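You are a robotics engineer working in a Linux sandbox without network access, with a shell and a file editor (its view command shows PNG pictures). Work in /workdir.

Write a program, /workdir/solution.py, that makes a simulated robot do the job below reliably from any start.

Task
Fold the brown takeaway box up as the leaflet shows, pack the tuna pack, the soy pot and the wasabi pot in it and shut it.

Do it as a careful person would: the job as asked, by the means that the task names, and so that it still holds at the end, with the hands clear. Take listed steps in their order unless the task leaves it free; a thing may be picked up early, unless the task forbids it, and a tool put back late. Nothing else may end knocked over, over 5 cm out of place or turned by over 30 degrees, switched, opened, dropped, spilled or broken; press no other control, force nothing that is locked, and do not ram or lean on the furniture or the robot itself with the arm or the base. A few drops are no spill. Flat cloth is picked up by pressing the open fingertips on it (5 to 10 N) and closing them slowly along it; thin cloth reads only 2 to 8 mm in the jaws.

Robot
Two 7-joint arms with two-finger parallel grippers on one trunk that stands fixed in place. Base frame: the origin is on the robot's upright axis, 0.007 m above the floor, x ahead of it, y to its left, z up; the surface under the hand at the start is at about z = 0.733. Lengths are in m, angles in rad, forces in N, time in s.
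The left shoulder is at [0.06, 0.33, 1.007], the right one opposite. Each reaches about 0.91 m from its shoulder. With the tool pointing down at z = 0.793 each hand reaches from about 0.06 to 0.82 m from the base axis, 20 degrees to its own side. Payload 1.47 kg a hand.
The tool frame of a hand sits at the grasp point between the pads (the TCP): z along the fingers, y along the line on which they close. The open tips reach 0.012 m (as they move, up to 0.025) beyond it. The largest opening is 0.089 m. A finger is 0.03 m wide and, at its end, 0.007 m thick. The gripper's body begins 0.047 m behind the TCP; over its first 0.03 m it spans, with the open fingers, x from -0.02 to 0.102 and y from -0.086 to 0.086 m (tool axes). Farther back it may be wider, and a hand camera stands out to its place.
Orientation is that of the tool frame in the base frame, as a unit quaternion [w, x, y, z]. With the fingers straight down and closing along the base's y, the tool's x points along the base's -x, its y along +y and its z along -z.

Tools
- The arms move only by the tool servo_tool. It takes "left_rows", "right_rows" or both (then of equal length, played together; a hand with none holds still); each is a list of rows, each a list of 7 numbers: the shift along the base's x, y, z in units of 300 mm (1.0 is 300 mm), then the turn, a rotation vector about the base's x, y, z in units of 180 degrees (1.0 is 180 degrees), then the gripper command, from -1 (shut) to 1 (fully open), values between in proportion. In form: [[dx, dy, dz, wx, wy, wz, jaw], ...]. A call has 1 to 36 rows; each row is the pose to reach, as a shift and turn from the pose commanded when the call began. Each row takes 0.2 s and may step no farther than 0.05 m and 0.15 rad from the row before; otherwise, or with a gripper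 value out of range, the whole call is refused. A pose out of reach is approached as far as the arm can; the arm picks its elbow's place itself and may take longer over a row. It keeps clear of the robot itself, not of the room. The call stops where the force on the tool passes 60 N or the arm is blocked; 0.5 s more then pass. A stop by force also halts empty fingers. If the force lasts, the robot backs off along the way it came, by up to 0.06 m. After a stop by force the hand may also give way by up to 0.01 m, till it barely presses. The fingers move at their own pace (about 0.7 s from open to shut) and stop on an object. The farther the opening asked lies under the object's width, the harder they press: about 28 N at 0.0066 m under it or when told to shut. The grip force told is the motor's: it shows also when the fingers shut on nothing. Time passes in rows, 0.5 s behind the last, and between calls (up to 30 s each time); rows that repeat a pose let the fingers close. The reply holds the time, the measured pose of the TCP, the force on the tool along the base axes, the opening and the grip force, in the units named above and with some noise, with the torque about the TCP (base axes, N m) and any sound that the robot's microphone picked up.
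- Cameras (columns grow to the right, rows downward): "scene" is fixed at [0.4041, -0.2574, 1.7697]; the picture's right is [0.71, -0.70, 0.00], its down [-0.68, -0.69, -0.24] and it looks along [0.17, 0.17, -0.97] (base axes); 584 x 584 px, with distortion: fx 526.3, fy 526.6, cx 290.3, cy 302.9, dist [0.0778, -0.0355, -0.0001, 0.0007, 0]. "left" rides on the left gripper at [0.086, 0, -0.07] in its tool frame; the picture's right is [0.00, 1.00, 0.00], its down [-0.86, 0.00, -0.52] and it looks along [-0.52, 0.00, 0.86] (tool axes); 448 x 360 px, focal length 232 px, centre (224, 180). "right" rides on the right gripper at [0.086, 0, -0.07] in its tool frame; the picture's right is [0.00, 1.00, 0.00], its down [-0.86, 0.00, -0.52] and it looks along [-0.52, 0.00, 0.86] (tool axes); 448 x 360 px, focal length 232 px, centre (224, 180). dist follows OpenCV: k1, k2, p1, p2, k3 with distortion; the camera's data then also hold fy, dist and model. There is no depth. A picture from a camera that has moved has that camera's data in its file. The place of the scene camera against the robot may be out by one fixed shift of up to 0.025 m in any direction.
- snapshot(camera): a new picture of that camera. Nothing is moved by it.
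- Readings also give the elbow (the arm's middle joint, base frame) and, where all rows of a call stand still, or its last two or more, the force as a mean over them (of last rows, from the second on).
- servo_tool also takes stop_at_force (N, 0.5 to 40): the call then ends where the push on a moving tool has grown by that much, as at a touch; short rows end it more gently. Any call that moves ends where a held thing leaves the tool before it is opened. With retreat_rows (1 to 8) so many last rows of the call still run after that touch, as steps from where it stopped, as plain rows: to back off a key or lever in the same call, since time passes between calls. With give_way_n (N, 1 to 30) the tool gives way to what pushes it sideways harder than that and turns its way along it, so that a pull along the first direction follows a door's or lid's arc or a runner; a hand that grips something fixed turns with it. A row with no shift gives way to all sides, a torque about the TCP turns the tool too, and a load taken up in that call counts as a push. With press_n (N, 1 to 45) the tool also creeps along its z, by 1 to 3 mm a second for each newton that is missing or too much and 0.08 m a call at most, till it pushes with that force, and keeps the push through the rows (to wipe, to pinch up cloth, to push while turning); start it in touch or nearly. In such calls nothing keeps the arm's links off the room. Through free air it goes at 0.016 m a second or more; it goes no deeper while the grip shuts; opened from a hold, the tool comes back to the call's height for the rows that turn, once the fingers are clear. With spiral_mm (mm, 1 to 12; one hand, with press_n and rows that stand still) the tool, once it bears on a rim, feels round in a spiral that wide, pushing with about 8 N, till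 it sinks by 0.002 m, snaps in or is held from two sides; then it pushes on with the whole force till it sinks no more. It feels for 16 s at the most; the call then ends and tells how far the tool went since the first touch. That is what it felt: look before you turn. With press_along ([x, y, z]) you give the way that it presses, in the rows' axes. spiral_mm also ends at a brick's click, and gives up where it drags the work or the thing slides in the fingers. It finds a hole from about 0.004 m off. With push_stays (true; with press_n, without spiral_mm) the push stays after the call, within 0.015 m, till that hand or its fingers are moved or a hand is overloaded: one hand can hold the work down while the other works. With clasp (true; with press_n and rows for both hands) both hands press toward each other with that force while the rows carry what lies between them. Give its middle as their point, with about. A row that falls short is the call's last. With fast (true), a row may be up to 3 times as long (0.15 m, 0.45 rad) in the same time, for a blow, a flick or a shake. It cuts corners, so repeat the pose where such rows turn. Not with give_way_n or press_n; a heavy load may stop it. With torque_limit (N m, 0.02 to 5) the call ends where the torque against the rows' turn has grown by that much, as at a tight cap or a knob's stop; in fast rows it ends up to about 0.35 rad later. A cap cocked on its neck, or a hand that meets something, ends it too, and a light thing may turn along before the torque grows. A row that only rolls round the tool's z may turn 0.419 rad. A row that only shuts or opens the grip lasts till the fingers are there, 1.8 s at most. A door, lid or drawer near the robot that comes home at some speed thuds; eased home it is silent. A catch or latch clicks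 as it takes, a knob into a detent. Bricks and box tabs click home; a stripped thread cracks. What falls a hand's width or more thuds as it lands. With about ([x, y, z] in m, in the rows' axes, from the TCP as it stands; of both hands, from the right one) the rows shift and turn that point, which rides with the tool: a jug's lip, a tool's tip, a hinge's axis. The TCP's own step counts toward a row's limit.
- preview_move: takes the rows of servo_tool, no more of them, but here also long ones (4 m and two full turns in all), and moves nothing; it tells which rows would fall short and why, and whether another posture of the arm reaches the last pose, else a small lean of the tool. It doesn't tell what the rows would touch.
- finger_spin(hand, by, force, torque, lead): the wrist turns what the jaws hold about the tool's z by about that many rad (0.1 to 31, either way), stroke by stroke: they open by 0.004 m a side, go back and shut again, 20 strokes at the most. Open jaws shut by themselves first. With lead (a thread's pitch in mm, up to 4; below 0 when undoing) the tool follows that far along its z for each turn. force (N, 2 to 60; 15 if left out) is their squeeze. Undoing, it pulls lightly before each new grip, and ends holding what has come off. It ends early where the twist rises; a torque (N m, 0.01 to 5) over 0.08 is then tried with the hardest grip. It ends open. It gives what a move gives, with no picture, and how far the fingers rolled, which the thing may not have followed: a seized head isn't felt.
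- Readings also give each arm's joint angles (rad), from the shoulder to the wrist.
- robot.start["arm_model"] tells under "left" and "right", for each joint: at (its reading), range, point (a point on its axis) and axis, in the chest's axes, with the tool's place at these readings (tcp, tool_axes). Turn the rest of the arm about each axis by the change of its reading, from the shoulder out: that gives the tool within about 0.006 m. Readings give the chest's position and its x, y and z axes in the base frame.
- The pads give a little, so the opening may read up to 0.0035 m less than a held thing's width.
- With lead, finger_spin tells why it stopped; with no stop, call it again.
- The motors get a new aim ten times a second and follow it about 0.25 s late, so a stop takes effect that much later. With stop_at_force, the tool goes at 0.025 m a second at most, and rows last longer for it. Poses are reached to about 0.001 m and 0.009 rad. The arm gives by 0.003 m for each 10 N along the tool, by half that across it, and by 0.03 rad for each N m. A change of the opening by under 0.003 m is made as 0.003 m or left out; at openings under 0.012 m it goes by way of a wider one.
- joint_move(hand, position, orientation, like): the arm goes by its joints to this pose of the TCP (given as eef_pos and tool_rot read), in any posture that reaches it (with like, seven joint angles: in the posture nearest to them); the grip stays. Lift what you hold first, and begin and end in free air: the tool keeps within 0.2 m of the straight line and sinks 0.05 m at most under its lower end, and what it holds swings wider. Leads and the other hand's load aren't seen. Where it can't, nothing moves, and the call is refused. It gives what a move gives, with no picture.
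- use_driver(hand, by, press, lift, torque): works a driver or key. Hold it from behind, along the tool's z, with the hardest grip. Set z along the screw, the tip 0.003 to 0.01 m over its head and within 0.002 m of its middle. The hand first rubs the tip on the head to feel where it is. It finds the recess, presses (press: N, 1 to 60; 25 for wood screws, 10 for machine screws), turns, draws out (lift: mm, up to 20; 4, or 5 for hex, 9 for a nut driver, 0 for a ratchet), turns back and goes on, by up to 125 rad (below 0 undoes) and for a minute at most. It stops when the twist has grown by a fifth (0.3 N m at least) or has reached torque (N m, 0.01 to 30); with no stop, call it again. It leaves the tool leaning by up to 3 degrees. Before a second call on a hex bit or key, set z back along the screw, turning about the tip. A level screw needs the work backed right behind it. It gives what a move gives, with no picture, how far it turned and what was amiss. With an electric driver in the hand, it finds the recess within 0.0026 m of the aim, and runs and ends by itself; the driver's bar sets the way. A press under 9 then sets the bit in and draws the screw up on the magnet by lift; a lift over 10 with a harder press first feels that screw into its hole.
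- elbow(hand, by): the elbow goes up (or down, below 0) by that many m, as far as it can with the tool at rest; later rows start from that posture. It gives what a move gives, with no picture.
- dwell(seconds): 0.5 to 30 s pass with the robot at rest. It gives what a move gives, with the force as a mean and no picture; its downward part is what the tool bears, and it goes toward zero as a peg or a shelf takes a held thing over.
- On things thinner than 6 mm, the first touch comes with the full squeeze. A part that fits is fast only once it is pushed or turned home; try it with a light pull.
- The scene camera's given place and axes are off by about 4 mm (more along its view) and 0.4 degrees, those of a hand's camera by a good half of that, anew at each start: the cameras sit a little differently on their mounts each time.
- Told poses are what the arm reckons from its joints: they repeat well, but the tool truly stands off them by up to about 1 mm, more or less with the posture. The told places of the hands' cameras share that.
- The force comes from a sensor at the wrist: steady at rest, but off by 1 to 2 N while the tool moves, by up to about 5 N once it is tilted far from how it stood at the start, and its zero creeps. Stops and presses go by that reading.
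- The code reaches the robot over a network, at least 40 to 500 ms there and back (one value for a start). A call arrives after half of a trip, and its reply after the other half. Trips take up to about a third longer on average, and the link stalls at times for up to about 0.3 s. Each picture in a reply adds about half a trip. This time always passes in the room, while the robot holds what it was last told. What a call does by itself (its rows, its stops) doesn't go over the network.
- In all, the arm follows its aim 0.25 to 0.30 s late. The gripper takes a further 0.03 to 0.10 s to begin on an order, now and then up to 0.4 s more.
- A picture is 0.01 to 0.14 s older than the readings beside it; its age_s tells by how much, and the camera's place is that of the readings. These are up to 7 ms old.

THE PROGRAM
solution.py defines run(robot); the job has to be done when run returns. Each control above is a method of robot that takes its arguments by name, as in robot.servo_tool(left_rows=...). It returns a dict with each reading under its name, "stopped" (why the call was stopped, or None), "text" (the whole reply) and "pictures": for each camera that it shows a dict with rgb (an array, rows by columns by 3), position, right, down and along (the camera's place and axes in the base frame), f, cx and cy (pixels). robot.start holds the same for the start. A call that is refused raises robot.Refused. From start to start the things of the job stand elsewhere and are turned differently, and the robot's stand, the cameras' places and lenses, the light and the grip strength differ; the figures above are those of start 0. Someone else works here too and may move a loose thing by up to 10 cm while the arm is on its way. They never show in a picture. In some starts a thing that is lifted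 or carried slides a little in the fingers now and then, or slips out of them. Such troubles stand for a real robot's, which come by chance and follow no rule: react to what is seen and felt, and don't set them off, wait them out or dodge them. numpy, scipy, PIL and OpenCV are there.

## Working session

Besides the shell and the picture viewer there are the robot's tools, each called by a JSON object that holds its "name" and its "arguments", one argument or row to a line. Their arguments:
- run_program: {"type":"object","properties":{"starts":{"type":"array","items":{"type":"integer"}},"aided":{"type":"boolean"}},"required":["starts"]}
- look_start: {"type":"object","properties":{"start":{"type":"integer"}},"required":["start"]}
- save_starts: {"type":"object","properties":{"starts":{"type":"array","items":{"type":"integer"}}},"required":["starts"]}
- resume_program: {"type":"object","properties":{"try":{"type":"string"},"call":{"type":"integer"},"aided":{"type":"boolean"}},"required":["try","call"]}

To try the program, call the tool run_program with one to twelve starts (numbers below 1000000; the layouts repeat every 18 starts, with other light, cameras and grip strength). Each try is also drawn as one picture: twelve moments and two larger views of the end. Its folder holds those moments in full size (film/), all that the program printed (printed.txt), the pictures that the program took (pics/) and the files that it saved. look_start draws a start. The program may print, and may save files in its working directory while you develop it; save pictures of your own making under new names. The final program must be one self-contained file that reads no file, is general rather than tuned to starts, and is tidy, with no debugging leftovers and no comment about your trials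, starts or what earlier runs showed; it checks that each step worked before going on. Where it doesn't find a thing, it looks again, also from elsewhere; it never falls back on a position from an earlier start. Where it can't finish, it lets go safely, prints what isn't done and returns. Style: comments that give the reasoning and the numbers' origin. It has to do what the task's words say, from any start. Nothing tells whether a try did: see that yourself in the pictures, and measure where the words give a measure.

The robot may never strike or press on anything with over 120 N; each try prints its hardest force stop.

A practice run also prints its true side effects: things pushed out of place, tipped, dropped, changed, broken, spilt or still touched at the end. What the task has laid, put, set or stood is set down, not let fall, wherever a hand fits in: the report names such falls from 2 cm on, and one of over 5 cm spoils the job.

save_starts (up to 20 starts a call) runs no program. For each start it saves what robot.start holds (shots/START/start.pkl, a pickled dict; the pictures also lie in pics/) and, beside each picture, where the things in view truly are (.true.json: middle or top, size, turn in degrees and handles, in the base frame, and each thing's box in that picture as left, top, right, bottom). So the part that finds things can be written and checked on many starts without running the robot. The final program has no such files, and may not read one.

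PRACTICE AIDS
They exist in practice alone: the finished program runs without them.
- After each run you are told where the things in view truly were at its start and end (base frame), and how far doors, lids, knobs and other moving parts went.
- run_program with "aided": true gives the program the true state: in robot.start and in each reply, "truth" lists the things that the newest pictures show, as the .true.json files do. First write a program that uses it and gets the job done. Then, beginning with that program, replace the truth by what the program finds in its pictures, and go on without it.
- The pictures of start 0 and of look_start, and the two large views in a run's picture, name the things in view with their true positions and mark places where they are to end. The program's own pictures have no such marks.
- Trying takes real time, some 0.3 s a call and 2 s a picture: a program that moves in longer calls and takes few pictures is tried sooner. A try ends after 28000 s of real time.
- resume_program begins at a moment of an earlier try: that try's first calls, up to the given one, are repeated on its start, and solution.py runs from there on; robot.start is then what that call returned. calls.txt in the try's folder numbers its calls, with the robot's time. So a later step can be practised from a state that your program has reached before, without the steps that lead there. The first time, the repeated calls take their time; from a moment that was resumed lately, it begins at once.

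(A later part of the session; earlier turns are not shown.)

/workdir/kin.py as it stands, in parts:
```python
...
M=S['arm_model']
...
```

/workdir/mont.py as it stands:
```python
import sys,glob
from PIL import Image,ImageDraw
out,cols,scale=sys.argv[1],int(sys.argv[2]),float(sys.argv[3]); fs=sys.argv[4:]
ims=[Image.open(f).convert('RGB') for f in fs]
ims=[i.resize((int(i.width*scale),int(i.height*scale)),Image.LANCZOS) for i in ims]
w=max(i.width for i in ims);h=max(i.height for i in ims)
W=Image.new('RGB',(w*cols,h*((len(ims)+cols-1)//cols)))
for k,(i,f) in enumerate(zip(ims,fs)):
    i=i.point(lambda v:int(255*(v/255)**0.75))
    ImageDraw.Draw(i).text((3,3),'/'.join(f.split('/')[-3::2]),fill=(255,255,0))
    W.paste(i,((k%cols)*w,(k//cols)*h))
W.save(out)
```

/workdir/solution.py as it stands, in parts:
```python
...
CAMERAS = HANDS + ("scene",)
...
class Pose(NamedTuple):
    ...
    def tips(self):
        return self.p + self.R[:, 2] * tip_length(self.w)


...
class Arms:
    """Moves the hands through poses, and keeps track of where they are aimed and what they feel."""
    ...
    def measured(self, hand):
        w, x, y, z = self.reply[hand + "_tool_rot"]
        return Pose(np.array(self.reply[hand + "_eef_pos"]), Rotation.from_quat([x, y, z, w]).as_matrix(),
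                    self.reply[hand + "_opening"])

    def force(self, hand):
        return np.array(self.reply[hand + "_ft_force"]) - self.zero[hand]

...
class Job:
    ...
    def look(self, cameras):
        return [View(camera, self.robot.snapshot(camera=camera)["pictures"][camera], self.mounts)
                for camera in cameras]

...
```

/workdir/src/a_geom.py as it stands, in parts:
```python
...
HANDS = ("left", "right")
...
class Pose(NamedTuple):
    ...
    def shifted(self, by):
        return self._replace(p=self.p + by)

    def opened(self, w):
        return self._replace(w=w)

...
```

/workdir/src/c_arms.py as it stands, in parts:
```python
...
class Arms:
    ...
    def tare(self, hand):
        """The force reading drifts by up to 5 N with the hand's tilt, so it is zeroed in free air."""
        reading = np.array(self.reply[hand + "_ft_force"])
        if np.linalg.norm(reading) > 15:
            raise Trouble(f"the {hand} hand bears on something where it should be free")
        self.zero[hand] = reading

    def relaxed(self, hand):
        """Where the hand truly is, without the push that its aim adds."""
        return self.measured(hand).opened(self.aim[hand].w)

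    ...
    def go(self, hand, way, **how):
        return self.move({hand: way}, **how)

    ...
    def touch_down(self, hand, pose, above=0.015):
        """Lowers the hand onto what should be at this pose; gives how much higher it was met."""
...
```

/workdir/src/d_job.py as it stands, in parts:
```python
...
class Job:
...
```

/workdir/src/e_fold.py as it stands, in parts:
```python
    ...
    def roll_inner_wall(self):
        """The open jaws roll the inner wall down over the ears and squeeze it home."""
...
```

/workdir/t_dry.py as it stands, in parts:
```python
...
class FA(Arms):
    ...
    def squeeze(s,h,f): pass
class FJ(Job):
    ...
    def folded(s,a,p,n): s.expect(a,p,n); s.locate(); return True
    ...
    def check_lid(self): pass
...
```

View /workdir/v/inbox107.png

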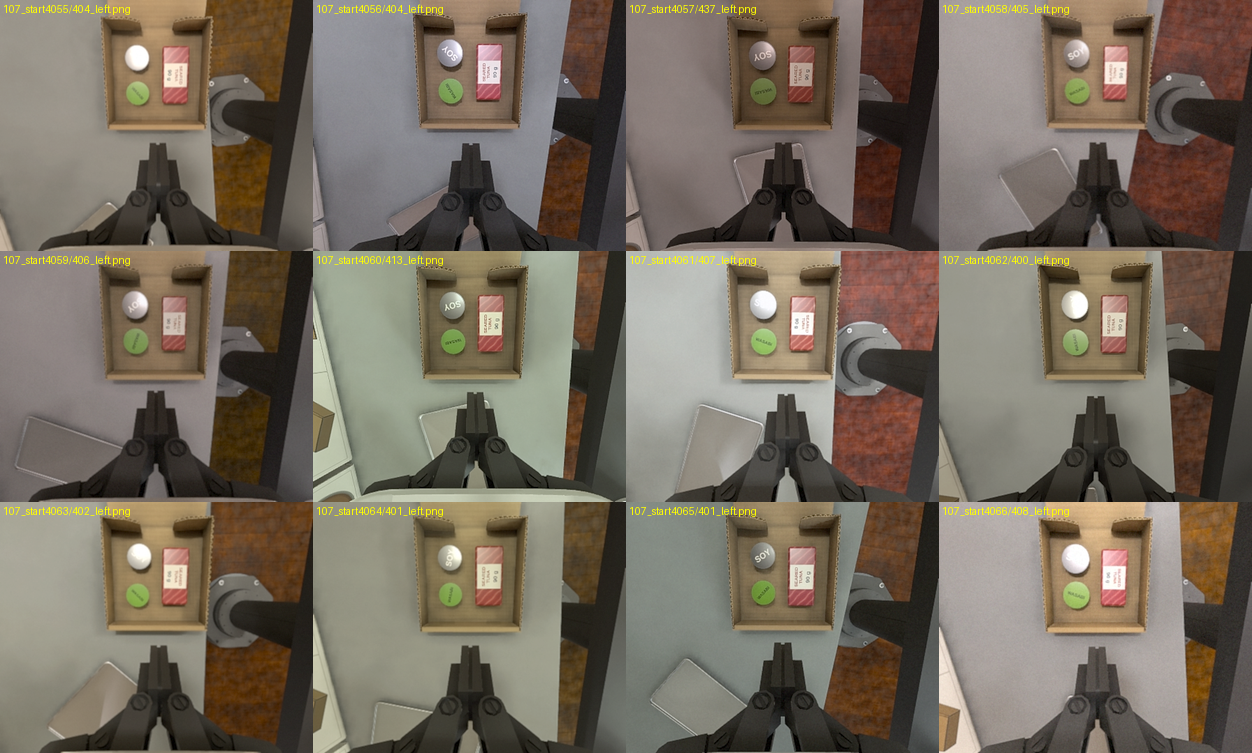

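View /workdir/v/shut107.png

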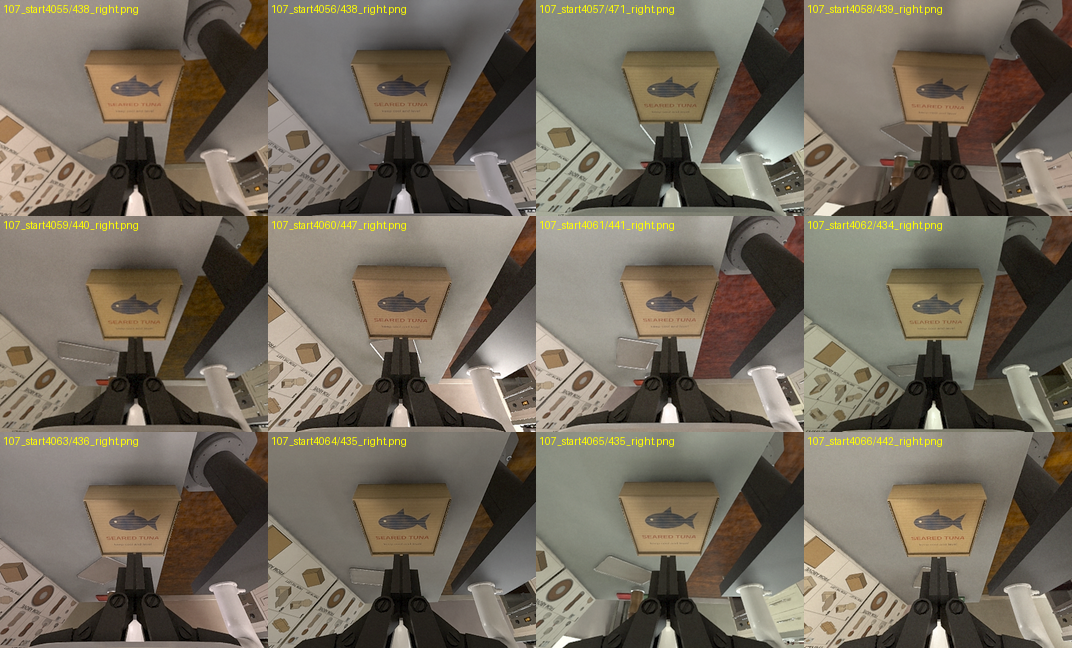

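```bash
cd /workdir && ./mk fold_far_side && cat >> solution.py <<'EOF'
_play = Arms.play
def play(self, rows, touch):
    r = _play(self, rows, touch)
    if 56 < dev.n < 110:
        dev.say("  ", dev.n, len(rows), r[0], np.array(self.reply["right_joint angles"]), np.array(self.reply["right_elbow"]), self.measured("right").tips(), self.aim["right"].tips(), self.force("right"))
    if "force" in r[1]: dev.job.look(CAMERAS)
    return r
Arms.play = play
EOF
python3 mont.py v/f4057.png 3 0.7 runs/107_start4057/pics/{077_left,078_right,079_scene,101_left,102_right,103_scene}.png; grep -n "range" start0/* -r | head -2 | cut -c1-100; sed -n 1,25p kin.py | cut -c1-200
```

```text
import pickle,numpy as np
from scipy.spatial.transform import Rotation as Rot
from scipy.optimize import least_squares
S=pickle.load(open('/workdir/shots/1/start.pkl','rb'))
M=S['arm_model']
C=np.array(S['chest position'])
def fk(h,q,pts=False):
    m=M[h]; R=np.eye(3); t=np.zeros(3); P=[]
    for ax,at,p,a in zip(m['axis'],m['at'],m['point'],q):
        r=Rot.from_rotvec(np.array(ax)/np.linalg.norm(ax)*(a-at)).as_matrix(); p=np.array(p)
        P.append(C+t+R@p)
        t=t+R@(p-r@p); R=R@r
    p=C+t+R@np.array(m['tcp']); Rt=R@Rot.from_matrix(np.array(m['tool_axes']).T).as_matrix()
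    return (p,Rt,P) if pts else (p,Rt)
def ik(h,p,R,q0=None):
    m=M[h]; q0=np.array(m['at']) if q0 is None else np.array(q0)
    lo,hi=np.array(m['range']).T
    def f(q):
        a,b=fk(h,q); return np.r_[a-p,0.2*Rot.from_matrix(b@R.T).as_rotvec(),1e-4*(q-q0)]
    r=least_squares(f,np.clip(q0,lo+1e-3,hi-1e-3),bounds=(lo,hi)); return r.x,np.linalg.norm(r.fun[:6])
```

{"name": "run_program", "arguments": {
  "starts": [4057],
  "aided": true
}}

```text
start 4057: the program ran to its end; ended at 160 s after 94 calls; force stops 0; side effects: none; picture: runs/108_start4057/film.png
truly, at the start (base frame, m): brown takeaway box middle [0.594, -0.25, 0.737], turned 162.0 degrees; tuna pack middle [0.487, 0.045, 0.749], turned 14.0 degrees; brown takeaway box inside top [0.594, -0.252, 0.739], turned 162.0 degrees; soy pot middle [0.47, 0.118, 0.75], turned 14.0 degrees; wasabi pot middle [0.451, 0.195, 0.75], turned 14.0 degrees; grinder nut middle [0.522, 0.342, 0.887], turned -88.0 degrees; grinder head middle [0.522, 0.342, 0.859], turned -88.0 degrees; order tray middle [0.47, 0.118, 0.74], turned 14.0 degrees; brown takeaway box right back ear middle [0.452, -0.328, 0.738], turned to 0.1 degrees (shut 90.0, open 0.0); brown takeaway box right side middle [0.487, -0.216, 0.737], turned to -0.0 degrees (shut 90.0, open 0.0); grinder barrel middle [0.522, 0.342, 0.801], turned -88.0 degrees; brown takeaway box right lid wing middle [0.427, -0.441, 0.738], turned to 0.0 degrees (shut 90.0, open 0.0); brown takeaway box back wall middle [0.559, -0.362, 0.738], turned to 0.1 degrees (shut 90.0, open 0.0); brown takeaway box right front ear middle [0.523, -0.104, 0.738], turned to 0.0 degrees (shut 90.0, open 0.0); brown takeaway box lid middle [0.525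, -0.469, 0.738], turned to -0.1 degrees (shut 90.0, open 0.0); grinder foot middle [0.522, 0.342, 0.812], turned -88.0 degrees
truly, at the end (base frame, m): brown takeaway box middle [0.502, -0.258, 0.738], turned 180.0 degrees; tuna pack middle [0.487, 0.045, 0.749], turned 14.0 degrees; brown takeaway box inside top [0.502, -0.26, 0.739], turned 180.0 degrees; soy pot middle [0.47, 0.118, 0.75], turned 14.0 degrees; wasabi pot middle [0.451, 0.195, 0.75], turned 14.0 degrees; brown takeaway box front wall middle [0.503, -0.141, 0.738], turned to 0.0 degrees (shut 90.0, open 0.0); brown takeaway box wall top middle [0.503, -0.112, 0.738], turned to 0.0 degrees (shut 90.0, open 0.0); brown takeaway box right side middle [0.416, -0.258, 0.763], turned to 91.1 degrees (shut 90.0, open 0.0); brown takeaway box right front ear middle [0.402, -0.144, 0.763], turned to -31.8 degrees (shut 90.0, open 0.0); brown takeaway box left back ear middle [0.614, -0.375, 0.738], turned to 0.4 degrees (shut 90.0, open 0.0); brown takeaway box inner wall middle [0.503, -0.083, 0.738], turned to 0.0 degrees (shut 90.0, open 0.0); brown takeaway box left lid wing middle [0.603, -0.491, 0.738], turned to 0.0 degrees (shut 90.0, open 0.0); brown takeaway box left front ear middle [0.615, -0.141, 0.738], turned to -0.0 degrees (shut 90.0, open 0.0); brown takeaway box back wall middle [0.502, -0.375, 0.738], turned to 0.0 degrees (shut 90.0, open 0.0); brown takeaway box left side middle [0.615, -0.259, 0.738], turned to 1.2 degrees (shut 90.0, open 0.0); brown takeaway box lid middle [0.501, -0.487, 0.737], turned to -0.0 degrees (shut 90.0, open 0.0)
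truly, parts that move: brown takeaway box right back ear turns from 90 (shut) to 0 (open) degrees: 0.1 at the start, -60 to 0.8 on the way, -31.8 at the end; brown takeaway box right side turns from 90 (shut) to 0 (open) degrees: -0 at the start, -0 to 155.2 on the way, 91.1 at the end; brown takeaway box right lid wing turns from 90 (shut) to 0 (open) degrees: 0 at the start, 0 to 4.3 on the way, 1.4 at the end; brown takeaway box back wall turns from 90 (shut) to 0 (open) degrees: 0.1 at the start, -0.1 to 13.3 on the way, 0 at the end; brown takeaway box right front ear turns from 90 (shut) to 0 (open) degrees: 0 at the start, -60.1 to 0.9 on the way, -31.8 at the end; brown takeaway box lid turns from 90 (shut) to 0 (open) degrees: -0.1 at the start, -0.1 to 5.5 on the way, -0 at the end; brown takeaway box left back ear turns from 90 (shut) to 0 (open) degrees: 0.1 at the start, -0 to 0.5 on the way, 0.4 at the end; brown takeaway box front wall turns from 90 (shut) to 0 (open) degrees: 0.1 at the start, -0 to 3.2 on the way, 0 at the end
The box is folded, packed and shut.
```

```bash
cd /workdir && sed -n '/== fold_near/,$p' runs/108_start4057/log.txt | cut -c1-230 | head -70; grep "^front" runs/108_start4057/log.txt
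```

```text
== fold_near_side call 40 t 60.8 box(-0.0,-0.6,1.2,-0.5) 
   57 4 4 [-0.038  0.59   0.18   1.88  -0.134  0.737  1.799] [ 0.266  -0.3291  1.2218] [ 0.5979 -0.2595  0.74  ] [ 0.5927 -0.2584  0.7369] [10.6  0.6  0. ]
   58 3 3 [-0.038  0.59   0.178  1.883 -0.134  0.73   1.803] [ 0.2658 -0.328   1.2221] [ 0.5975 -0.2594  0.7392] [ 0.5919 -0.2579  0.7358] [11.6 -0.6  0.2]
58 peel push L e(-2,-7,15) F(-5.9,0.8,21.2) w0.0 R e(5,-1,3) F(11.6,-0.6,0.2) w82.4 box(-0.0,-0.6,1.2,-0.5) 
   59 7 7 [-0.047  0.456  0.192  1.908 -0.099  0.836  1.782] [ 0.2351 -0.328   1.2482] [ 0.5893 -0.2591  0.7957] [ 0.5844 -0.2579  0.7924] [10.1 -0.8  1.3]
59 peel 15 R e(5,-1,3) F(10.1,-0.8,1.3) w82.0 box(-3.0,-0.6,21.2,0.5,tilt 14) bac=4 fs=6 fro=2 ns=14
   60 5 5 [-0.054  0.297  0.204  1.969 -0.063  0.929  1.763] [ 0.1951 -0.327   1.2718] [ 0.5665 -0.2588  0.8496] [ 0.5616 -0.2577  0.8446] [9.8 0.6 3.4]
60 peel 30 R e(5,-1,4) F(9.8,0.6,3.4) w82.4 box(-11.0,-0.7,41.1,0.5,tilt 28) bac=8 fs=8 lid=3 ns=28 nw=2
   61 4 4 [-0.059  0.131  0.213  2.058 -0.023  0.995  1.747] [ 0.1489 -0.3242  1.291 ] [ 0.5336 -0.2581  0.8923] [ 0.5289 -0.2573  0.8862] [ 9.7 -0.1  5.3]
61 peel 44 R e(4,-1,5) F(9.7,-0.1,5.3) w82.8 box(-22.0,-0.8,57.1,0.5,tilt 41) bac=13 fs=13 lid=5 ns=40 nw=4
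   62 11 11 [-0.059  0.129  0.213  2.059 -0.023  0.993  1.747] [ 0.1489 -0.3242  1.291 ] [ 0.5335 -0.2581  0.8922] [ 0.5284 -0.2573  0.8857] [ 9.6 -0.3  6. ]
   63 6 6 [-0.033  0.417  0.178  1.929 -0.089  0.845  1.775] [ 0.226  -0.3261  1.2541] [ 0.5856 -0.2592  0.8075] [ 0.5788 -0.2578  0.801 ] [11.   0.   3.8]
   64 5 5 [-0.024  0.496  0.171  1.822 -0.091  0.897  1.772] [ 0.245  -0.3261  1.2399] [ 0.6035 -0.2587  0.8005] [ 0.6038 -0.258   0.801 ] [-0.1  0.   0.2]
   65 5 5 [-0.024  0.494  0.171  1.822 -0.091  0.897  1.772] [ 0.245  -0.3261  1.2399] [ 0.6036 -0.2588  0.8005] [ 0.6038 -0.258   0.801 ] [-0.2  0.   0.1]
   66 6 6 [-0.302  0.197  0.047  1.997 -0.007  0.953  1.328] [ 0.164  -0.3599  1.284 ] [ 0.55   -0.4588  0.8754] [ 0.5503 -0.4583  0.8756] [-0.3  0.1  0.1]
   67 5 5 [-0.356 -0.332  0.086  2.709  0.044  0.766  1.276] [ 0.019  -0.3099  1.3008] [ 0.3704 -0.417   0.8353] [ 0.3703 -0.4165  0.8355] [ 0.3 -0.1  0.2]
   68 3 3 [-0.356 -0.33   0.084  2.709  0.042  0.768  1.276] [ 0.019  -0.3099  1.3008] [ 0.3702 -0.4169  0.8353] [ 0.3703 -0.4165  0.8355] [0.2 0.1 0.2]
   69 19 10 [-0.356 -0.33   0.084  2.709  0.042  0.768  1.276] [ 0.019  -0.3099  1.3008] [ 0.3702 -0.417   0.8353] [ 0.3703 -0.4165  0.8355] [0.2 0.  0.2]
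   73 2 2 [-0.356 -0.33   0.084  2.709  0.042  0.768  1.274] [ 0.019  -0.3099  1.3008] [ 0.3701 -0.417   0.8353] [ 0.3703 -0.4165  0.8355] [0.2 0.1 0.2]
   74 5 5 [-0.356 -0.33   0.084  2.709  0.042  0.768  1.274] [ 0.019  -0.3099  1.3008] [ 0.3699 -0.4168  0.8355] [ 0.3703 -0.4165  0.8355] [0.3 0.1 0.2]
   75 4 4 [-0.356 -0.33   0.084  2.709  0.042  0.768  1.274] [ 0.019  -0.3099  1.3008] [ 0.37   -0.4169  0.8354] [ 0.3703 -0.4165  0.8355] [0.2 0.1 0.2]
78  LOC (0.503,-0.257,-0.7) box(-0.9,-0.8,0.2,0.7) q0.62 +-(0.2,0.2,0.06) ns:14/15
   79 8 8 [-0.202 -0.169  0.49   3.016  0.213  0.026  1.667] [ 0.0608 -0.305   1.304 ] [ 0.372  -0.2753  0.7535] [ 0.372  -0.2757  0.754 ] [-0.1 -0.2  0.7]
   80 25 25 [-0.452 -0.141  0.672  2.836  0.176  0.175  1.637] [ 0.0739 -0.3001  1.3028] [ 0.4241 -0.2763  0.7787] [ 0.427  -0.2763  0.7804] [-4.5  1.9 -1.3]
80 bend 80 L e(3,-4,18) F(0.8,-1.9,19.4) w0.0 R e(-3,0,-2) F(-4.5,1.9,-1.3) w41.2 box(-0.9,-0.8,0.2,0.7) bac=0 fs=1 lid=-0 ns=75 nw=1
   81 11 11 [-0.48  -0.126  0.684  2.813  0.138  0.183  1.66 ] [ 0.079  -0.302   1.3031] [ 0.4309 -0.2764  0.7801] [ 0.4338 -0.2764  0.7813] [-4.5  0.6  1. ]
   82 3 3 [-0.49  -0.119  0.691  2.806  0.12   0.183  1.67 ] [ 0.0812 -0.3031  1.303 ] [ 0.4333 -0.2765  0.7803] [ 0.4364 -0.2765  0.7825] [-3.5  0.9 -2.4]
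   83 3 3 [-0.489 -0.122  0.688  2.805  0.126  0.187  1.667] [ 0.0802 -0.3029  1.3031] [ 0.4337 -0.2766  0.7811] [ 0.4366 -0.2764  0.7835] [-3.7  0.7 -2.9]
83 bend peak L e(4,-4,18) F(0.8,-1.9,19.5) w0.0 R e(-3,-0,-2) F(-3.7,0.7,-2.9) w40.8 box(-0.9,-0.8,0.2,0.7) ns=89
   84 8 8 [-0.232 -0.419  0.532  2.929  0.394  0.351  1.515] [-0.0099 -0.2857  1.293 ] [ 0.3898 -0.2758  0.8116] [ 0.3902 -0.2759  0.8118] [ 0.3  0.2 -0.5]
84 bend rest box(-0.9,-0.8,0.2,0.7) ns=48
   85 6 6 [-0.129 -0.22   0.557  3.082  0.508  0.012  1.508] [ 0.043  -0.3     1.3031] [ 0.3457 -0.2748  0.7485] [ 0.3459 -0.2754  0.749 ] [ 0.   0.  -0.5]
   86 21 21 [-0.396 -0.202  0.688  2.916  0.354  0.147  1.536] [ 0.055  -0.2919  1.302 ] [ 0.3996 -0.276   0.7725] [ 0.4009 -0.276   0.7734] [-2.7  0.1 -2.1]
86 bend 80 L e(4,-4,18) F(0.8,-1.6,19.6) w0.0 R e(-1,0,-1) F(-2.7,0.1,-2.1) w0.0 box(-0.9,-0.8,0.2,0.7) ns=85
   87 22 22 [-0.75   0.073  0.784  2.745 -0.642  0.105  2.239] [ 0.1282 -0.3431  1.2959] [ 0.4439 -0.2762  0.7541] [ 0.4445 -0.2765  0.7523] [-7.3 -0.5 10.9]
   88 11 11 [-0.731  0.087  0.754  2.737 -0.695  0.101  2.276] [ 0.1309 -0.346   1.2959] [ 0.4449 -0.2765  0.7522] [ 0.4451 -0.2769  0.7506] [-5.2  1.2  8.3]
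   89 11 11 [-0.731  0.087  0.752  2.737 -0.696  0.101  2.278] [ 0.1321 -0.346   1.296 ] [ 0.445  -0.2765  0.7521] [ 0.4447 -0.277   0.7508] [-5.   1.3  7.7]
89 bend peak L e(4,-4,18) F(1.4,-2.0,19.3) w0.0 R e(0,1,1) F(-5.0,1.3,7.7) w0.0 box(-0.9,-0.8,0.2,0.7) fro=-0 nbe=-60 nfe=-60 ns=155
   90 12 12 [-0.333 -0.442  0.682  2.941  0.565  0.353  1.403] [-0.013  -0.27    1.2889] [ 0.3838 -0.2758  0.8048] [ 0.3842 -0.2758  0.8048] [ 0.1  0.5 -0.1]
90 bend rest box(-0.9,-0.8,0.2,0.7) nbe=-32 nfe=-32 ns=91
   91 9 9 [-0.632  0.326  0.504  1.93  -0.194  0.935  1.546] [ 0.1861 -0.391   1.27  ] [ 0.581  -0.4186  0.8548] [ 0.5812 -0.4185  0.8556] [0.  0.3 0.2]
94  LOC (0.503,-0.257,-0.3) box(-1.1,-0.8,1.2,0.3) q0.66 +-(0.2,0.2,0.05) ns:91/91 nfe:-33/-32 nbe:-30/-32
    shows near side left -45.0
    shows near side right -2.0
    shows near side scene -90.0
== fold_far_side call 94 t 158.7 box(-1.1,-0.8,1.2,0.3) nbe=-32 nfe=-32 ns=91
front [ 0.296 -0.04 ] tray -0.02728333400338716
```

View /workdir/v/f4057.png

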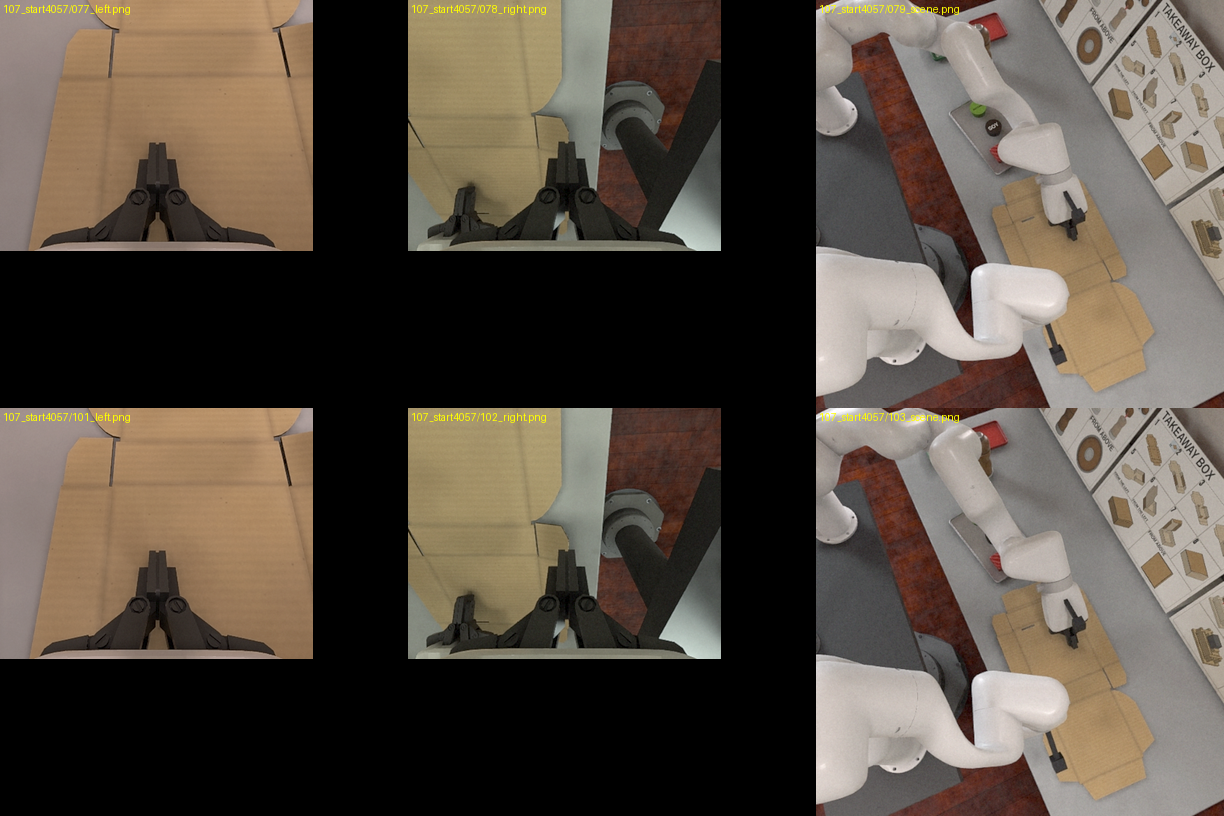

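```bash
cd /workdir && cat > solution.py <<'EOF'
def run(robot):
    for l in robot.start["text"].splitlines():
        if l.startswith(("right_eef","right_tool","right_ft_f","right_joint","right_open","right_elb","stop","right joints")) or "reach" in l: print(l[:250])
EOF
python3 -c "
from kin import *
print(np.round(M['right']['range'],2).tolist())"
```

```text
[[-3.05, 3.05], [-2.02, 2.06], [-3.05, 3.05], [-0.05, 3.16], [-3.05, 3.05], [-1.66, 3.11], [-3.05, 3.05]]
```

{"name": "resume_program", "arguments": {
  "try": "107_start4057",
  "call": 64
}}

```text
start 4057: the program ran to its end; ended at 114 s after 0 calls; force stops 0; side effects: takeaway is still touched; picture: runs/109_start4057/film.png
truly, at the start (base frame, m): brown takeaway box middle [0.594, -0.25, 0.737], turned 162.0 degrees; tuna pack middle [0.487, 0.045, 0.749], turned 14.0 degrees; brown takeaway box inside top [0.594, -0.252, 0.739], turned 162.0 degrees; soy pot middle [0.47, 0.118, 0.75], turned 14.0 degrees; wasabi pot middle [0.451, 0.195, 0.75], turned 14.0 degrees; grinder nut middle [0.522, 0.342, 0.887], turned -88.0 degrees; grinder head middle [0.522, 0.342, 0.859], turned -88.0 degrees; order tray middle [0.47, 0.118, 0.74], turned 14.0 degrees; brown takeaway box right back ear middle [0.452, -0.328, 0.738], turned to 0.1 degrees (shut 90.0, open 0.0); brown takeaway box right side middle [0.487, -0.216, 0.737], turned to -0.0 degrees (shut 90.0, open 0.0); grinder barrel middle [0.522, 0.342, 0.801], turned -88.0 degrees; brown takeaway box right lid wing middle [0.427, -0.441, 0.738], turned to 0.0 degrees (shut 90.0, open 0.0); brown takeaway box back wall middle [0.559, -0.362, 0.738], turned to 0.1 degrees (shut 90.0, open 0.0); brown takeaway box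 right front ear middle [0.523, -0.104, 0.738], turned to 0.0 degrees (shut 90.0, open 0.0); brown takeaway box lid middle [0.525, -0.469, 0.738], turned to -0.1 degrees (shut 90.0, open 0.0); grinder foot middle [0.522, 0.342, 0.812], turned -88.0 degrees
truly, at the end (base frame, m): brown takeaway box middle [0.502, -0.258, 0.737], turned 180.0 degrees; tuna pack middle [0.487, 0.045, 0.749], turned 14.0 degrees; brown takeaway box inside top [0.502, -0.259, 0.739], turned 180.0 degrees; soy pot middle [0.47, 0.118, 0.75], turned 14.0 degrees; wasabi pot middle [0.451, 0.195, 0.75], turned 14.0 degrees; brown takeaway box right side middle [0.391, -0.257, 0.744], turned to 14.8 degrees (shut 90.0, open 0.0); brown takeaway box left side middle [0.614, -0.259, 0.738], turned to 1.2 degrees (shut 90.0, open 0.0); brown takeaway box right back ear middle [0.39, -0.374, 0.744], turned to 0.7 degrees (shut 90.0, open 0.0); brown takeaway box front wall middle [0.503, -0.14, 0.738], turned to 0.8 degrees (shut 90.0, open 0.0); brown takeaway box back wall middle [0.501, -0.375, 0.737], turned to 0.0 degrees (shut 90.0, open 0.0); brown takeaway box left front ear middle [0.615, -0.141, 0.738], turned to -0.0 degrees (shut 90.0, open 0.0); brown takeaway box right front ear middle [0.392, -0.139, 0.744], turned to 0.8 degrees (shut 90.0, open 0.0); brown takeaway box left back ear middle [0.613, -0.375, 0.738], turned to 1.0 degrees (shut 90.0, open 0.0); brown takeaway box wall top middle [0.503, -0.112, 0.738], turned to -0.0 degrees (shut 90.0, open 0.0); brown takeaway box inner wall middle [0.503, -0.083, 0.739], turned to 0.0 degrees (shut 90.0, open 0.0); brown takeaway box right lid wing middle [0.398, -0.49, 0.738], turned to 1.4 degrees (shut 90.0, open 0.0)
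truly, parts that move: brown takeaway box right back ear turns from 90 (shut) to 0 (open) degrees: 0.1 at the start, 0 to 0.7 on the way, 0.7 at the end; brown takeaway box right side turns from 90 (shut) to 0 (open) degrees: -0 at the start, -0 to 40.3 on the way, 14.8 at the end; brown takeaway box right lid wing turns from 90 (shut) to 0 (open) degrees: 0 at the start, 0 to 1.4 on the way, 1.4 at the end; brown takeaway box back wall turns from 90 (shut) to 0 (open) degrees: 0.1 at the start, 0 to 13.2 on the way, 0 at the end; brown takeaway box right front ear turns from 90 (shut) to 0 (open) degrees: 0 at the start, 0 to 0.8 on the way, 0.8 at the end; brown takeaway box lid turns from 90 (shut) to 0 (open) degrees: -0.1 at the start, -0.1 to -0 on the way, 0 at the end; brown takeaway box left back ear turns from 90 (shut) to 0 (open) degrees: 0.1 at the start, -0 to 1.1 on the way, 1 at the end; brown takeaway box front wall turns from 90 (shut) to 0 (open) degrees: 0.1 at the start, 0 to 3.1 on the way, 0.8 at the end
right_eef_pos: [0.365, -0.2753, 0.7774]
right_tool_rot: [0.092, -0.697, 0.704, -0.095]
right_ft_force: [-0.1, 0.1, 0.4]
right_opening: 0.0396
right_joint angles: [-0.218, -0.173, 0.501, 3.021, 0.169, 0.021, 1.702]
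right_elbow: [0.06, -0.3042, 1.3041]
right joints allow a turn about the tool's z of: [1.745, -5.585]
```

{"name": "resume_program", "arguments": {
  "try": "107_start4057",
  "call": 65
}}

```text
start 4057: the program ran to its end; ended at 116 s after 0 calls; force stops 1, the hardest at 90 N; side effects: takeaway is still touched; picture: runs/110_start4057/film.png
truly, at the start (base frame, m): brown takeaway box middle [0.594, -0.25, 0.737], turned 162.0 degrees; tuna pack middle [0.487, 0.045, 0.749], turned 14.0 degrees; brown takeaway box inside top [0.594, -0.252, 0.739], turned 162.0 degrees; soy pot middle [0.47, 0.118, 0.75], turned 14.0 degrees; wasabi pot middle [0.451, 0.195, 0.75], turned 14.0 degrees; grinder nut middle [0.522, 0.342, 0.887], turned -88.0 degrees; grinder head middle [0.522, 0.342, 0.859], turned -88.0 degrees; order tray middle [0.47, 0.118, 0.74], turned 14.0 degrees; brown takeaway box right back ear middle [0.452, -0.328, 0.738], turned to 0.1 degrees (shut 90.0, open 0.0); brown takeaway box right side middle [0.487, -0.216, 0.737], turned to -0.0 degrees (shut 90.0, open 0.0); grinder barrel middle [0.522, 0.342, 0.801], turned -88.0 degrees; brown takeaway box right lid wing middle [0.427, -0.441, 0.738], turned to 0.0 degrees (shut 90.0, open 0.0); brown takeaway box back wall middle [0.559, -0.362, 0.738], turned to 0.1 degrees (shut 90.0, open 0.0); brown takeaway box right front ear middle [0.523, -0.104, 0.738], turned to 0.0 degrees (shut 90.0, open 0.0); brown takeaway box lid middle [0.525, -0.469, 0.738], turned to -0.1 degrees (shut 90.0, open 0.0); grinder foot middle [0.522, 0.342, 0.812], turned -88.0 degrees
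truly, at the end (base frame, m): brown takeaway box middle [0.502, -0.258, 0.737], turned 180.0 degrees; tuna pack middle [0.487, 0.045, 0.749], turned 14.0 degrees; brown takeaway box inside top [0.502, -0.259, 0.739], turned 180.0 degrees; soy pot middle [0.47, 0.118, 0.75], turned 14.0 degrees; wasabi pot middle [0.451, 0.195, 0.75], turned 14.0 degrees; brown takeaway box right side middle [0.391, -0.257, 0.744], turned to 14.8 degrees (shut 90.0, open 0.0); brown takeaway box left side middle [0.614, -0.259, 0.738], turned to 1.2 degrees (shut 90.0, open 0.0); brown takeaway box right back ear middle [0.39, -0.374, 0.744], turned to 0.7 degrees (shut 90.0, open 0.0); brown takeaway box front wall middle [0.503, -0.14, 0.738], turned to 0.7 degrees (shut 90.0, open 0.0); brown takeaway box back wall middle [0.501, -0.375, 0.738], turned to 0.0 degrees (shut 90.0, open 0.0); brown takeaway box left front ear middle [0.615, -0.141, 0.738], turned to -0.0 degrees (shut 90.0, open 0.0); brown takeaway box right front ear middle [0.392, -0.139, 0.744], turned to 0.8 degrees (shut 90.0, open 0.0); brown takeaway box left back ear middle [0.613, -0.375, 0.738], turned to 1.0 degrees (shut 90.0, open 0.0); brown takeaway box wall top middle [0.503, -0.112, 0.738], turned to -0.0 degrees (shut 90.0, open 0.0); brown takeaway box inner wall middle [0.503, -0.083, 0.739], turned to 0.0 degrees (shut 90.0, open 0.0); brown takeaway box right lid wing middle [0.398, -0.49, 0.738], turned to 1.4 degrees (shut 90.0, open 0.0)
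truly, parts that move: brown takeaway box right back ear turns from 90 (shut) to 0 (open) degrees: 0.1 at the start, 0.1 to 0.7 on the way, 0.7 at the end; brown takeaway box right side turns from 90 (shut) to 0 (open) degrees: -0 at the start, -0 to 14.8 on the way, 14.8 at the end; brown takeaway box right lid wing turns from 90 (shut) to 0 (open) degrees: 0 at the start, 0 to 1.4 on the way, 1.4 at the end; brown takeaway box back wall turns from 90 (shut) to 0 (open) degrees: 0.1 at the start, 0 to 0.1 on the way, 0 at the end; brown takeaway box right front ear turns from 90 (shut) to 0 (open) degrees: 0 at the start, 0 to 0.8 on the way, 0.8 at the end; brown takeaway box lid turns from 90 (shut) to 0 (open) degrees: -0.1 at the start, -0.1 to -0.1 on the way, -0.1 at the end; brown takeaway box left side turns from 90 (shut) to 0 (open) degrees: 1.2 at the start, 1.2 to 1.2 on the way, 1.2 at the end; brown takeaway box front wall turns from 90 (shut) to 0 (open) degrees: 0.8 at the start, 0.7 to 0.8 on the way, 0.7 at the end
right_eef_pos: [0.3788, -0.2731, 0.7639]
right_tool_rot: [-0.066, 0.705, -0.702, 0.07]
right_ft_force: [-7.0, 0.3, 18.0]
right_opening: 0.0492
right_joint angles: [-0.614, -0.07, 0.838, 2.922, 0.038, 0.08, 1.754]
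right_elbow: [0.0949, -0.3072, 1.3019]
right joints allow a turn about the tool's z of: [1.396, -5.236]
stops so far: 1, the hardest at 90 N
stopped in row 7 (right hand): the force on the tool passed its limit at 90 N (the readings are from after the stop); the commanded pose is now the measured one
```

```bash
cd /workdir; cat t_dry.py; timeout 500 python3 t_dry.py | cut -c1-260
```

```text
# dry run: records the poses of all steps, for reach checks
import pickle,sys,glob,collections
src=''.join(open(f).read() for f in sorted(glob.glob('src/[a-y]*.py')))
exec(''.join(l for l in src.splitlines(True) if not l.rstrip().endswith('#DEV')))
np.set_printoptions(precision=3,suppress=True,linewidth=200)
WR=within_reach
if __name__=='__main__': within_reach=lambda h,p:p
LAY=pickle.load(open('lay.pkl','rb'))
SH={'left':np.array([0.06,0.33,1.007]),'right':np.array([0.06,-0.33,1.007])}
def stretch_(h,P):
    d=P.p-P.R[:,2]*0.247-SH[h]; a=d@P.R[:,2]; r=np.sqrt(d@d-a*a); return np.hypot(a,r-0.076)
class FA(Arms):
    def __init__(s):
        s.aim={h:Pose(np.array([0.42,y,1.04]),frame(-Z,-X),0.088) for h,y in zip(HANDS,(.17,-.2))}; s.told=dict(s.aim); s.clicks=2; s.rec=[]; s.F={h:np.zeros(3) for h in HANDS}; s.step=''; s.held={}
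    def measured(s,h): return s.aim[h].opened(max(s.aim[h].w,s.held.get(h,0)))
    def force(s,h): return s.F[h]+[1.3,0,1.3]
    def tare(s,h): pass
    def play(s,rows,touch):
        f=sys._getframe(); chain=[]
        while f:
            if isinstance(f.f_locals.get('self'),Job): chain.append(f'{f.f_code.co_name}:{f.f_lineno-f.f_code.co_firstlineno}')
            f=f.f_back
        for r in rows:
            for h in HANDS:
                if np.linalg.norm(r[h].p-s.aim[h].p)>1e-6: s.rec.append((s.step,chain[0],h,r[h])); s.F[h]=np.zeros(3)
                if r[h].w>0: s.held[h]=0
            s.aim=dict(r)
        s.told=dict(s.aim); return len(rows),''
    def push(s,F): s.F.update({h:-f for h,f in F.items()})
    def touch_down(s,h,pose,above=0.015): s.go(h,[pose.shifted(above*Z),pose]); return 0
    def press(s,h,pose,force=20,above=0.015): s.go(h,[pose.shifted(above*Z),pose.shifted(-force/1400*Z),pose]); s.F[h]=force*Z
    def unwind(s,h,pose): s.aim[h]=s.told[h]=pose; s.rec.append((s.step,'unwind',h,pose))
    def squeeze(s,h,f): pass
class FJ(Job):
    def __init__(s,L):
        global Arms
        A=Arms; Arms=lambda r:FA(); Job.__init__(s,None); Arms=A
        s.box.update({k:L[k] for k in ('x','y','z','yaw')}); s.front=L['front']; s.tray_y=L['tray_y']; s.L=L
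        s.goods={k:Thing(np.array(t['centre']),rot(Z,t['yaw'])@X,*t['size'][:2]) for k,t in L['T'].items() if k in GOODS}
        if hasattr(s,'note_tray'): s.note_tray()
    def look(s,c): return []
    def check_unmoved(s,v): pass
    def locate(s,strict=True): s.box.update({n:a for n,(a,_) in s.creases.items()})
    def folded(s,a,p,n): s.expect(a,p,n); s.locate(); return True
    def pinch(s,h,n,thick=CARD): s.arms.grip(h,0); s.arms.held[h]=thick; return s.arms.aim[h]
    def calibrate(self):
        for stand in ((0.3, -45, 0), (0.2, 10, 60), (0.2, -100, -90)): self.arms.move(self.overlooking(*stand))
    def note_goods(s,*a): return s.goods
    def carrying(s): return True
    def goods_(self):
        self.look=lambda c:[0]
        for n in GOODS: self.seek(n); self.pick(n); self.put(n); self.goods[n]=self.goods[n]._replace(middle=self.box.point([*SPOTS[n],0])); self.look_for(n,self.box.middle(),.1)
    def check_lid(self): pass
STEPS=[x for x in re.findall(r'job\.(\w+)',src[src.index('    plan = {'):src.index('    for number, steps')])[1:]]
STEPS=[{'pack':'goods_','check_lid':'check_'}.get(x,x) for x in STEPS]
def dry(L):
    j=FJ(L); j.places={}
    for st in STEPS: j.arms.step=st; getattr(j,st)(); j.places[st]=(j.box['x'],j.box['y'],j.box['yaw'])
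    return j
if __name__=='__main__':
    lim=float(sys.argv[1]) if len(sys.argv)>1 else 0.635
    for s in [int(a) for a in sys.argv[2:]] or range(18):
        j=dry(LAY[s]); W={}
        for st,fn,h,P in j.arms.rec: W[st,fn,h]=max(W.get((st,fn,h),0),stretch_(h,P))
        print(s,*[np.array(p) for p in dict.fromkeys(tuple(np.round(p,3)) for p in j.places.values())],'min %.3f'%min(stretch_(h,P) for _,_,h,P in j.arms.rec))
        V={}
        for (st,fn,h),v in W.items():
            if v>lim: V.setdefault((st,h[0]),[]).append(f'{fn.replace(st,"")}={(v-0.649)*1e3:+.0f}')
        for k,v in V.items(): print('    ',*k,*v)Traceback (most recent call last):
  File "/workdir/t_dry.py", line 63, in <module>
    j=dry(LAY[s]); W={}
  File "/workdir/t_dry.py", line 58, in dry
    for st in STEPS: j.arms.step=st; getattr(j,st)(); j.places[st]=(j.box['x'],j.box['y'],j.box['yaw'])
                                     ~~~~~~~~~~~~~^^
  File "<string>", line 979, in fold_near_side
  File "<string>", line 970, in stand_side
TypeError: FJ.folded() got an unexpected keyword argument 'before'
```

```bash
cd /workdir && python3 - <<'EOF'
s=open('t_dry.py').read()
s=s.replace("def folded(s,a,p,n):","def folded(s,a,p,n,before=None):").replace("def squeeze(s,h,f): pass","def squeeze(s,h,f): return 0.01").replace("[1.3,0,1.3]","[1.0,0,1.3]")
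s=s.replace("    def check_lid(self): pass","    def check_lid(self): pass\n    def roll_inner_wall(s):\n        try: Job.roll_inner_wall(s)\n        except Trouble: pass")
s=s.replace("for k,v in V.items(): print('    ',*k,*v)","print('    ',' '.join(f'{k[0]}/{k[1]}:{max(int(x.split(chr(61))[1]) for x in v)}' for k,v in V.items() if k[0] not in ('goods_',)))")
open('t_dry.py','w').write(s)
EOF
timeout 550 python3 t_dry.py 0.63 | cut -c1-300
```

```text
0 [ 0.518 -0.235  0.   ] [ 0.481 -0.145  0.   ] min 0.168
     right_sides/l:-18
1 [ 0.467 -0.145  0.   ] [ 0.465 -0.145  0.   ] min 0.170
     
2 [ 0.5   -0.205  0.   ] [ 0.465 -0.145  0.   ] min 0.164
     
3 [ 0.5  -0.27  0.  ] [ 0.465 -0.165  0.   ] min 0.142
     fold_front_ears/l:-16 right_sides/l:-12
4 [ 0.486 -0.29   0.   ] [ 0.465 -0.185  0.   ] min 0.126
     fold_front_ears/l:-15 right_sides/l:-10
5 [ 0.502 -0.145  0.   ] [ 0.472 -0.145  0.   ] min 0.192
     
6 [ 0.5   -0.186  0.   ] [ 0.465 -0.145  0.   ] min 0.171
     
7 [ 0.5   -0.258  0.   ] [ 0.465 -0.153  0.   ] min 0.145
     right_sides/l:-19
8 [ 0.539 -0.245  0.   ] [ 0.522 -0.145  0.   ] min 0.187
     fold_far_side/r:-4 fold_front_ears/l:5 right_sides/l:6 crease_lid/r:-18
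9 [ 0.5   -0.214  0.   ] [ 0.465 -0.145  0.   ] min 0.160
     
10 [ 0.5   -0.234  0.   ] [ 0.465 -0.145  0.   ] min 0.153
     
11 [ 0.545 -0.226  0.   ] [ 0.514 -0.145  0.   ] min 0.197
     fold_far_side/r:2 fold_front_ears/l:-1 right_sides/l:0
12 [ 0.5   -0.145  0.   ] [ 0.465 -0.145  0.   ] min 0.186
     
13 [ 0.527 -0.223  0.   ] [ 0.497 -0.145  0.   ] min 0.181
     fold_far_side/r:-15 fold_front_ears/l:-17 right_sides/l:-17
14 [ 0.5   -0.145  0.   ] [ 0.465 -0.145  0.   ] min 0.186
     
15 [ 0.5   -0.228  0.   ] [ 0.465 -0.145  0.   ] min 0.154
     
16 [ 0.5   -0.145  0.   ] [ 0.465 -0.145  0.   ] min 0.186
     
17 [ 0.508 -0.229  0.   ] [ 0.498 -0.145  0.   ] min 0.161
     place_blank/l:8
```

```bash
cd /workdir && ./mk fold_far_side 108 fold_near_side && cat >> solution.py <<'EOF'
def first(self):
    arms = self.arms
    arms.aim = {h: arms.measured(h) for h in HANDS}; arms.told = dict(arms.aim)
    p = arms.aim["right"] = arms.aim["right"].opened(0.04)
    arms.tare("right")
    def show(tag): dev.log(tag, "right", np.array(arms.reply["right_joint angles"]))
    for dz in (0.0095, 0.012):
        low = p.shifted([0.004, 0, -dz])
        hit = arms.go("right", [low, low.shifted(0.02 * X)], step=0.005, touch=20); show(f"skim {dz} {hit}")
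        dev.say([l for l in arms.reply["text"].splitlines() if "stop" in l])
        arms.go("right", [arms.relaxed("right").shifted([-0.012, 0, 0.002]), p], step=0.005, rest=0.4); show("back")
        if dz < 0.01:
            h = arms.touch_down("right", p.shifted([0.004, 0, -0.012]), 0.006); show(f"touch {h*1000:.1f}")
            arms.go("right", p, rest=0.4)
Job.fold_near_side = first; first.__name__ = "fold_near_side"
EOF
```

```text
/workdir/runs/108_start4057 call 40
```

{"name": "resume_program", "arguments": {
  "try": "107_start4057",
  "call": 64,
  "aided": true
}}

```text
start 4057: the program ran to its end; ended at 142 s after 16 calls; force stops 0; side effects: takeaway is still touched; picture: runs/111_start4057/film.png
truly, at the start (base frame, m): brown takeaway box middle [0.594, -0.25, 0.737], turned 162.0 degrees; tuna pack middle [0.487, 0.045, 0.749], turned 14.0 degrees; brown takeaway box inside top [0.594, -0.252, 0.739], turned 162.0 degrees; soy pot middle [0.47, 0.118, 0.75], turned 14.0 degrees; wasabi pot middle [0.451, 0.195, 0.75], turned 14.0 degrees; grinder nut middle [0.522, 0.342, 0.887], turned -88.0 degrees; grinder head middle [0.522, 0.342, 0.859], turned -88.0 degrees; order tray middle [0.47, 0.118, 0.74], turned 14.0 degrees; brown takeaway box right back ear middle [0.452, -0.328, 0.738], turned to 0.1 degrees (shut 90.0, open 0.0); brown takeaway box right side middle [0.487, -0.216, 0.737], turned to -0.0 degrees (shut 90.0, open 0.0); grinder barrel middle [0.522, 0.342, 0.801], turned -88.0 degrees; brown takeaway box right lid wing middle [0.427, -0.441, 0.738], turned to 0.0 degrees (shut 90.0, open 0.0); brown takeaway box back wall middle [0.559, -0.362, 0.738], turned to 0.1 degrees (shut 90.0, open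 0.0); brown takeaway box right front ear middle [0.523, -0.104, 0.738], turned to 0.0 degrees (shut 90.0, open 0.0); brown takeaway box lid middle [0.525, -0.469, 0.738], turned to -0.1 degrees (shut 90.0, open 0.0); grinder foot middle [0.522, 0.342, 0.812], turned -88.0 degrees
truly, at the end (base frame, m): brown takeaway box middle [0.506, -0.258, 0.737], turned 179.0 degrees; tuna pack middle [0.487, 0.045, 0.749], turned 14.0 degrees; brown takeaway box inside top [0.506, -0.259, 0.739], turned 179.0 degrees; soy pot middle [0.47, 0.118, 0.75], turned 14.0 degrees; wasabi pot middle [0.451, 0.195, 0.75], turned 14.0 degrees; brown takeaway box right side middle [0.396, -0.257, 0.746], turned to 18.9 degrees (shut 90.0, open 0.0); brown takeaway box left side middle [0.619, -0.259, 0.738], turned to 1.1 degrees (shut 90.0, open 0.0); brown takeaway box right back ear middle [0.395, -0.373, 0.746], turned to 0.7 degrees (shut 90.0, open 0.0); brown takeaway box front wall middle [0.508, -0.14, 0.738], turned to 0.4 degrees (shut 90.0, open 0.0); brown takeaway box back wall middle [0.505, -0.375, 0.737], turned to 0.0 degrees (shut 90.0, open 0.0); brown takeaway box left front ear middle [0.62, -0.141, 0.738], turned to 0.3 degrees (shut 90.0, open 0.0); brown takeaway box right front ear middle [0.397, -0.139, 0.746], turned to 0.8 degrees (shut 90.0, open 0.0); brown takeaway box wall top middle [0.508, -0.112, 0.738], turned to -0.0 degrees (shut 90.0, open 0.0); brown takeaway box left back ear middle [0.617, -0.376, 0.738], turned to 0.9 degrees (shut 90.0, open 0.0); brown takeaway box inner wall middle [0.508, -0.083, 0.738], turned to 0.0 degrees (shut 90.0, open 0.0); brown takeaway box right lid wing middle [0.402, -0.489, 0.738], turned to 1.4 degrees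 (shut 90.0, open 0.0)
truly, parts that move: brown takeaway box right back ear turns from 90 (shut) to 0 (open) degrees: 0.1 at the start, 0.1 to 0.7 on the way, 0.7 at the end; brown takeaway box right side turns from 90 (shut) to 0 (open) degrees: -0 at the start, -0 to 18.9 on the way, 18.9 at the end; brown takeaway box right lid wing turns from 90 (shut) to 0 (open) degrees: 0 at the start, 0 to 1.4 on the way, 1.4 at the end; brown takeaway box back wall turns from 90 (shut) to 0 (open) degrees: 0.1 at the start, 0 to 0.1 on the way, 0 at the end; brown takeaway box right front ear turns from 90 (shut) to 0 (open) degrees: 0 at the start, 0 to 0.8 on the way, 0.8 at the end; brown takeaway box lid turns from 90 (shut) to 0 (open) degrees: -0.1 at the start, -0.1 to -0.1 on the way, -0.1 at the end; brown takeaway box left side turns from 90 (shut) to 0 (open) degrees: 1.2 at the start, 1.1 to 1.2 on the way, 1.1 at the end; brown takeaway box front wall turns from 90 (shut) to 0 (open) degrees: 0.8 at the start, 0.4 to 0.8 on the way, 0.4 at the end
The box is folded, packed and shut.
```

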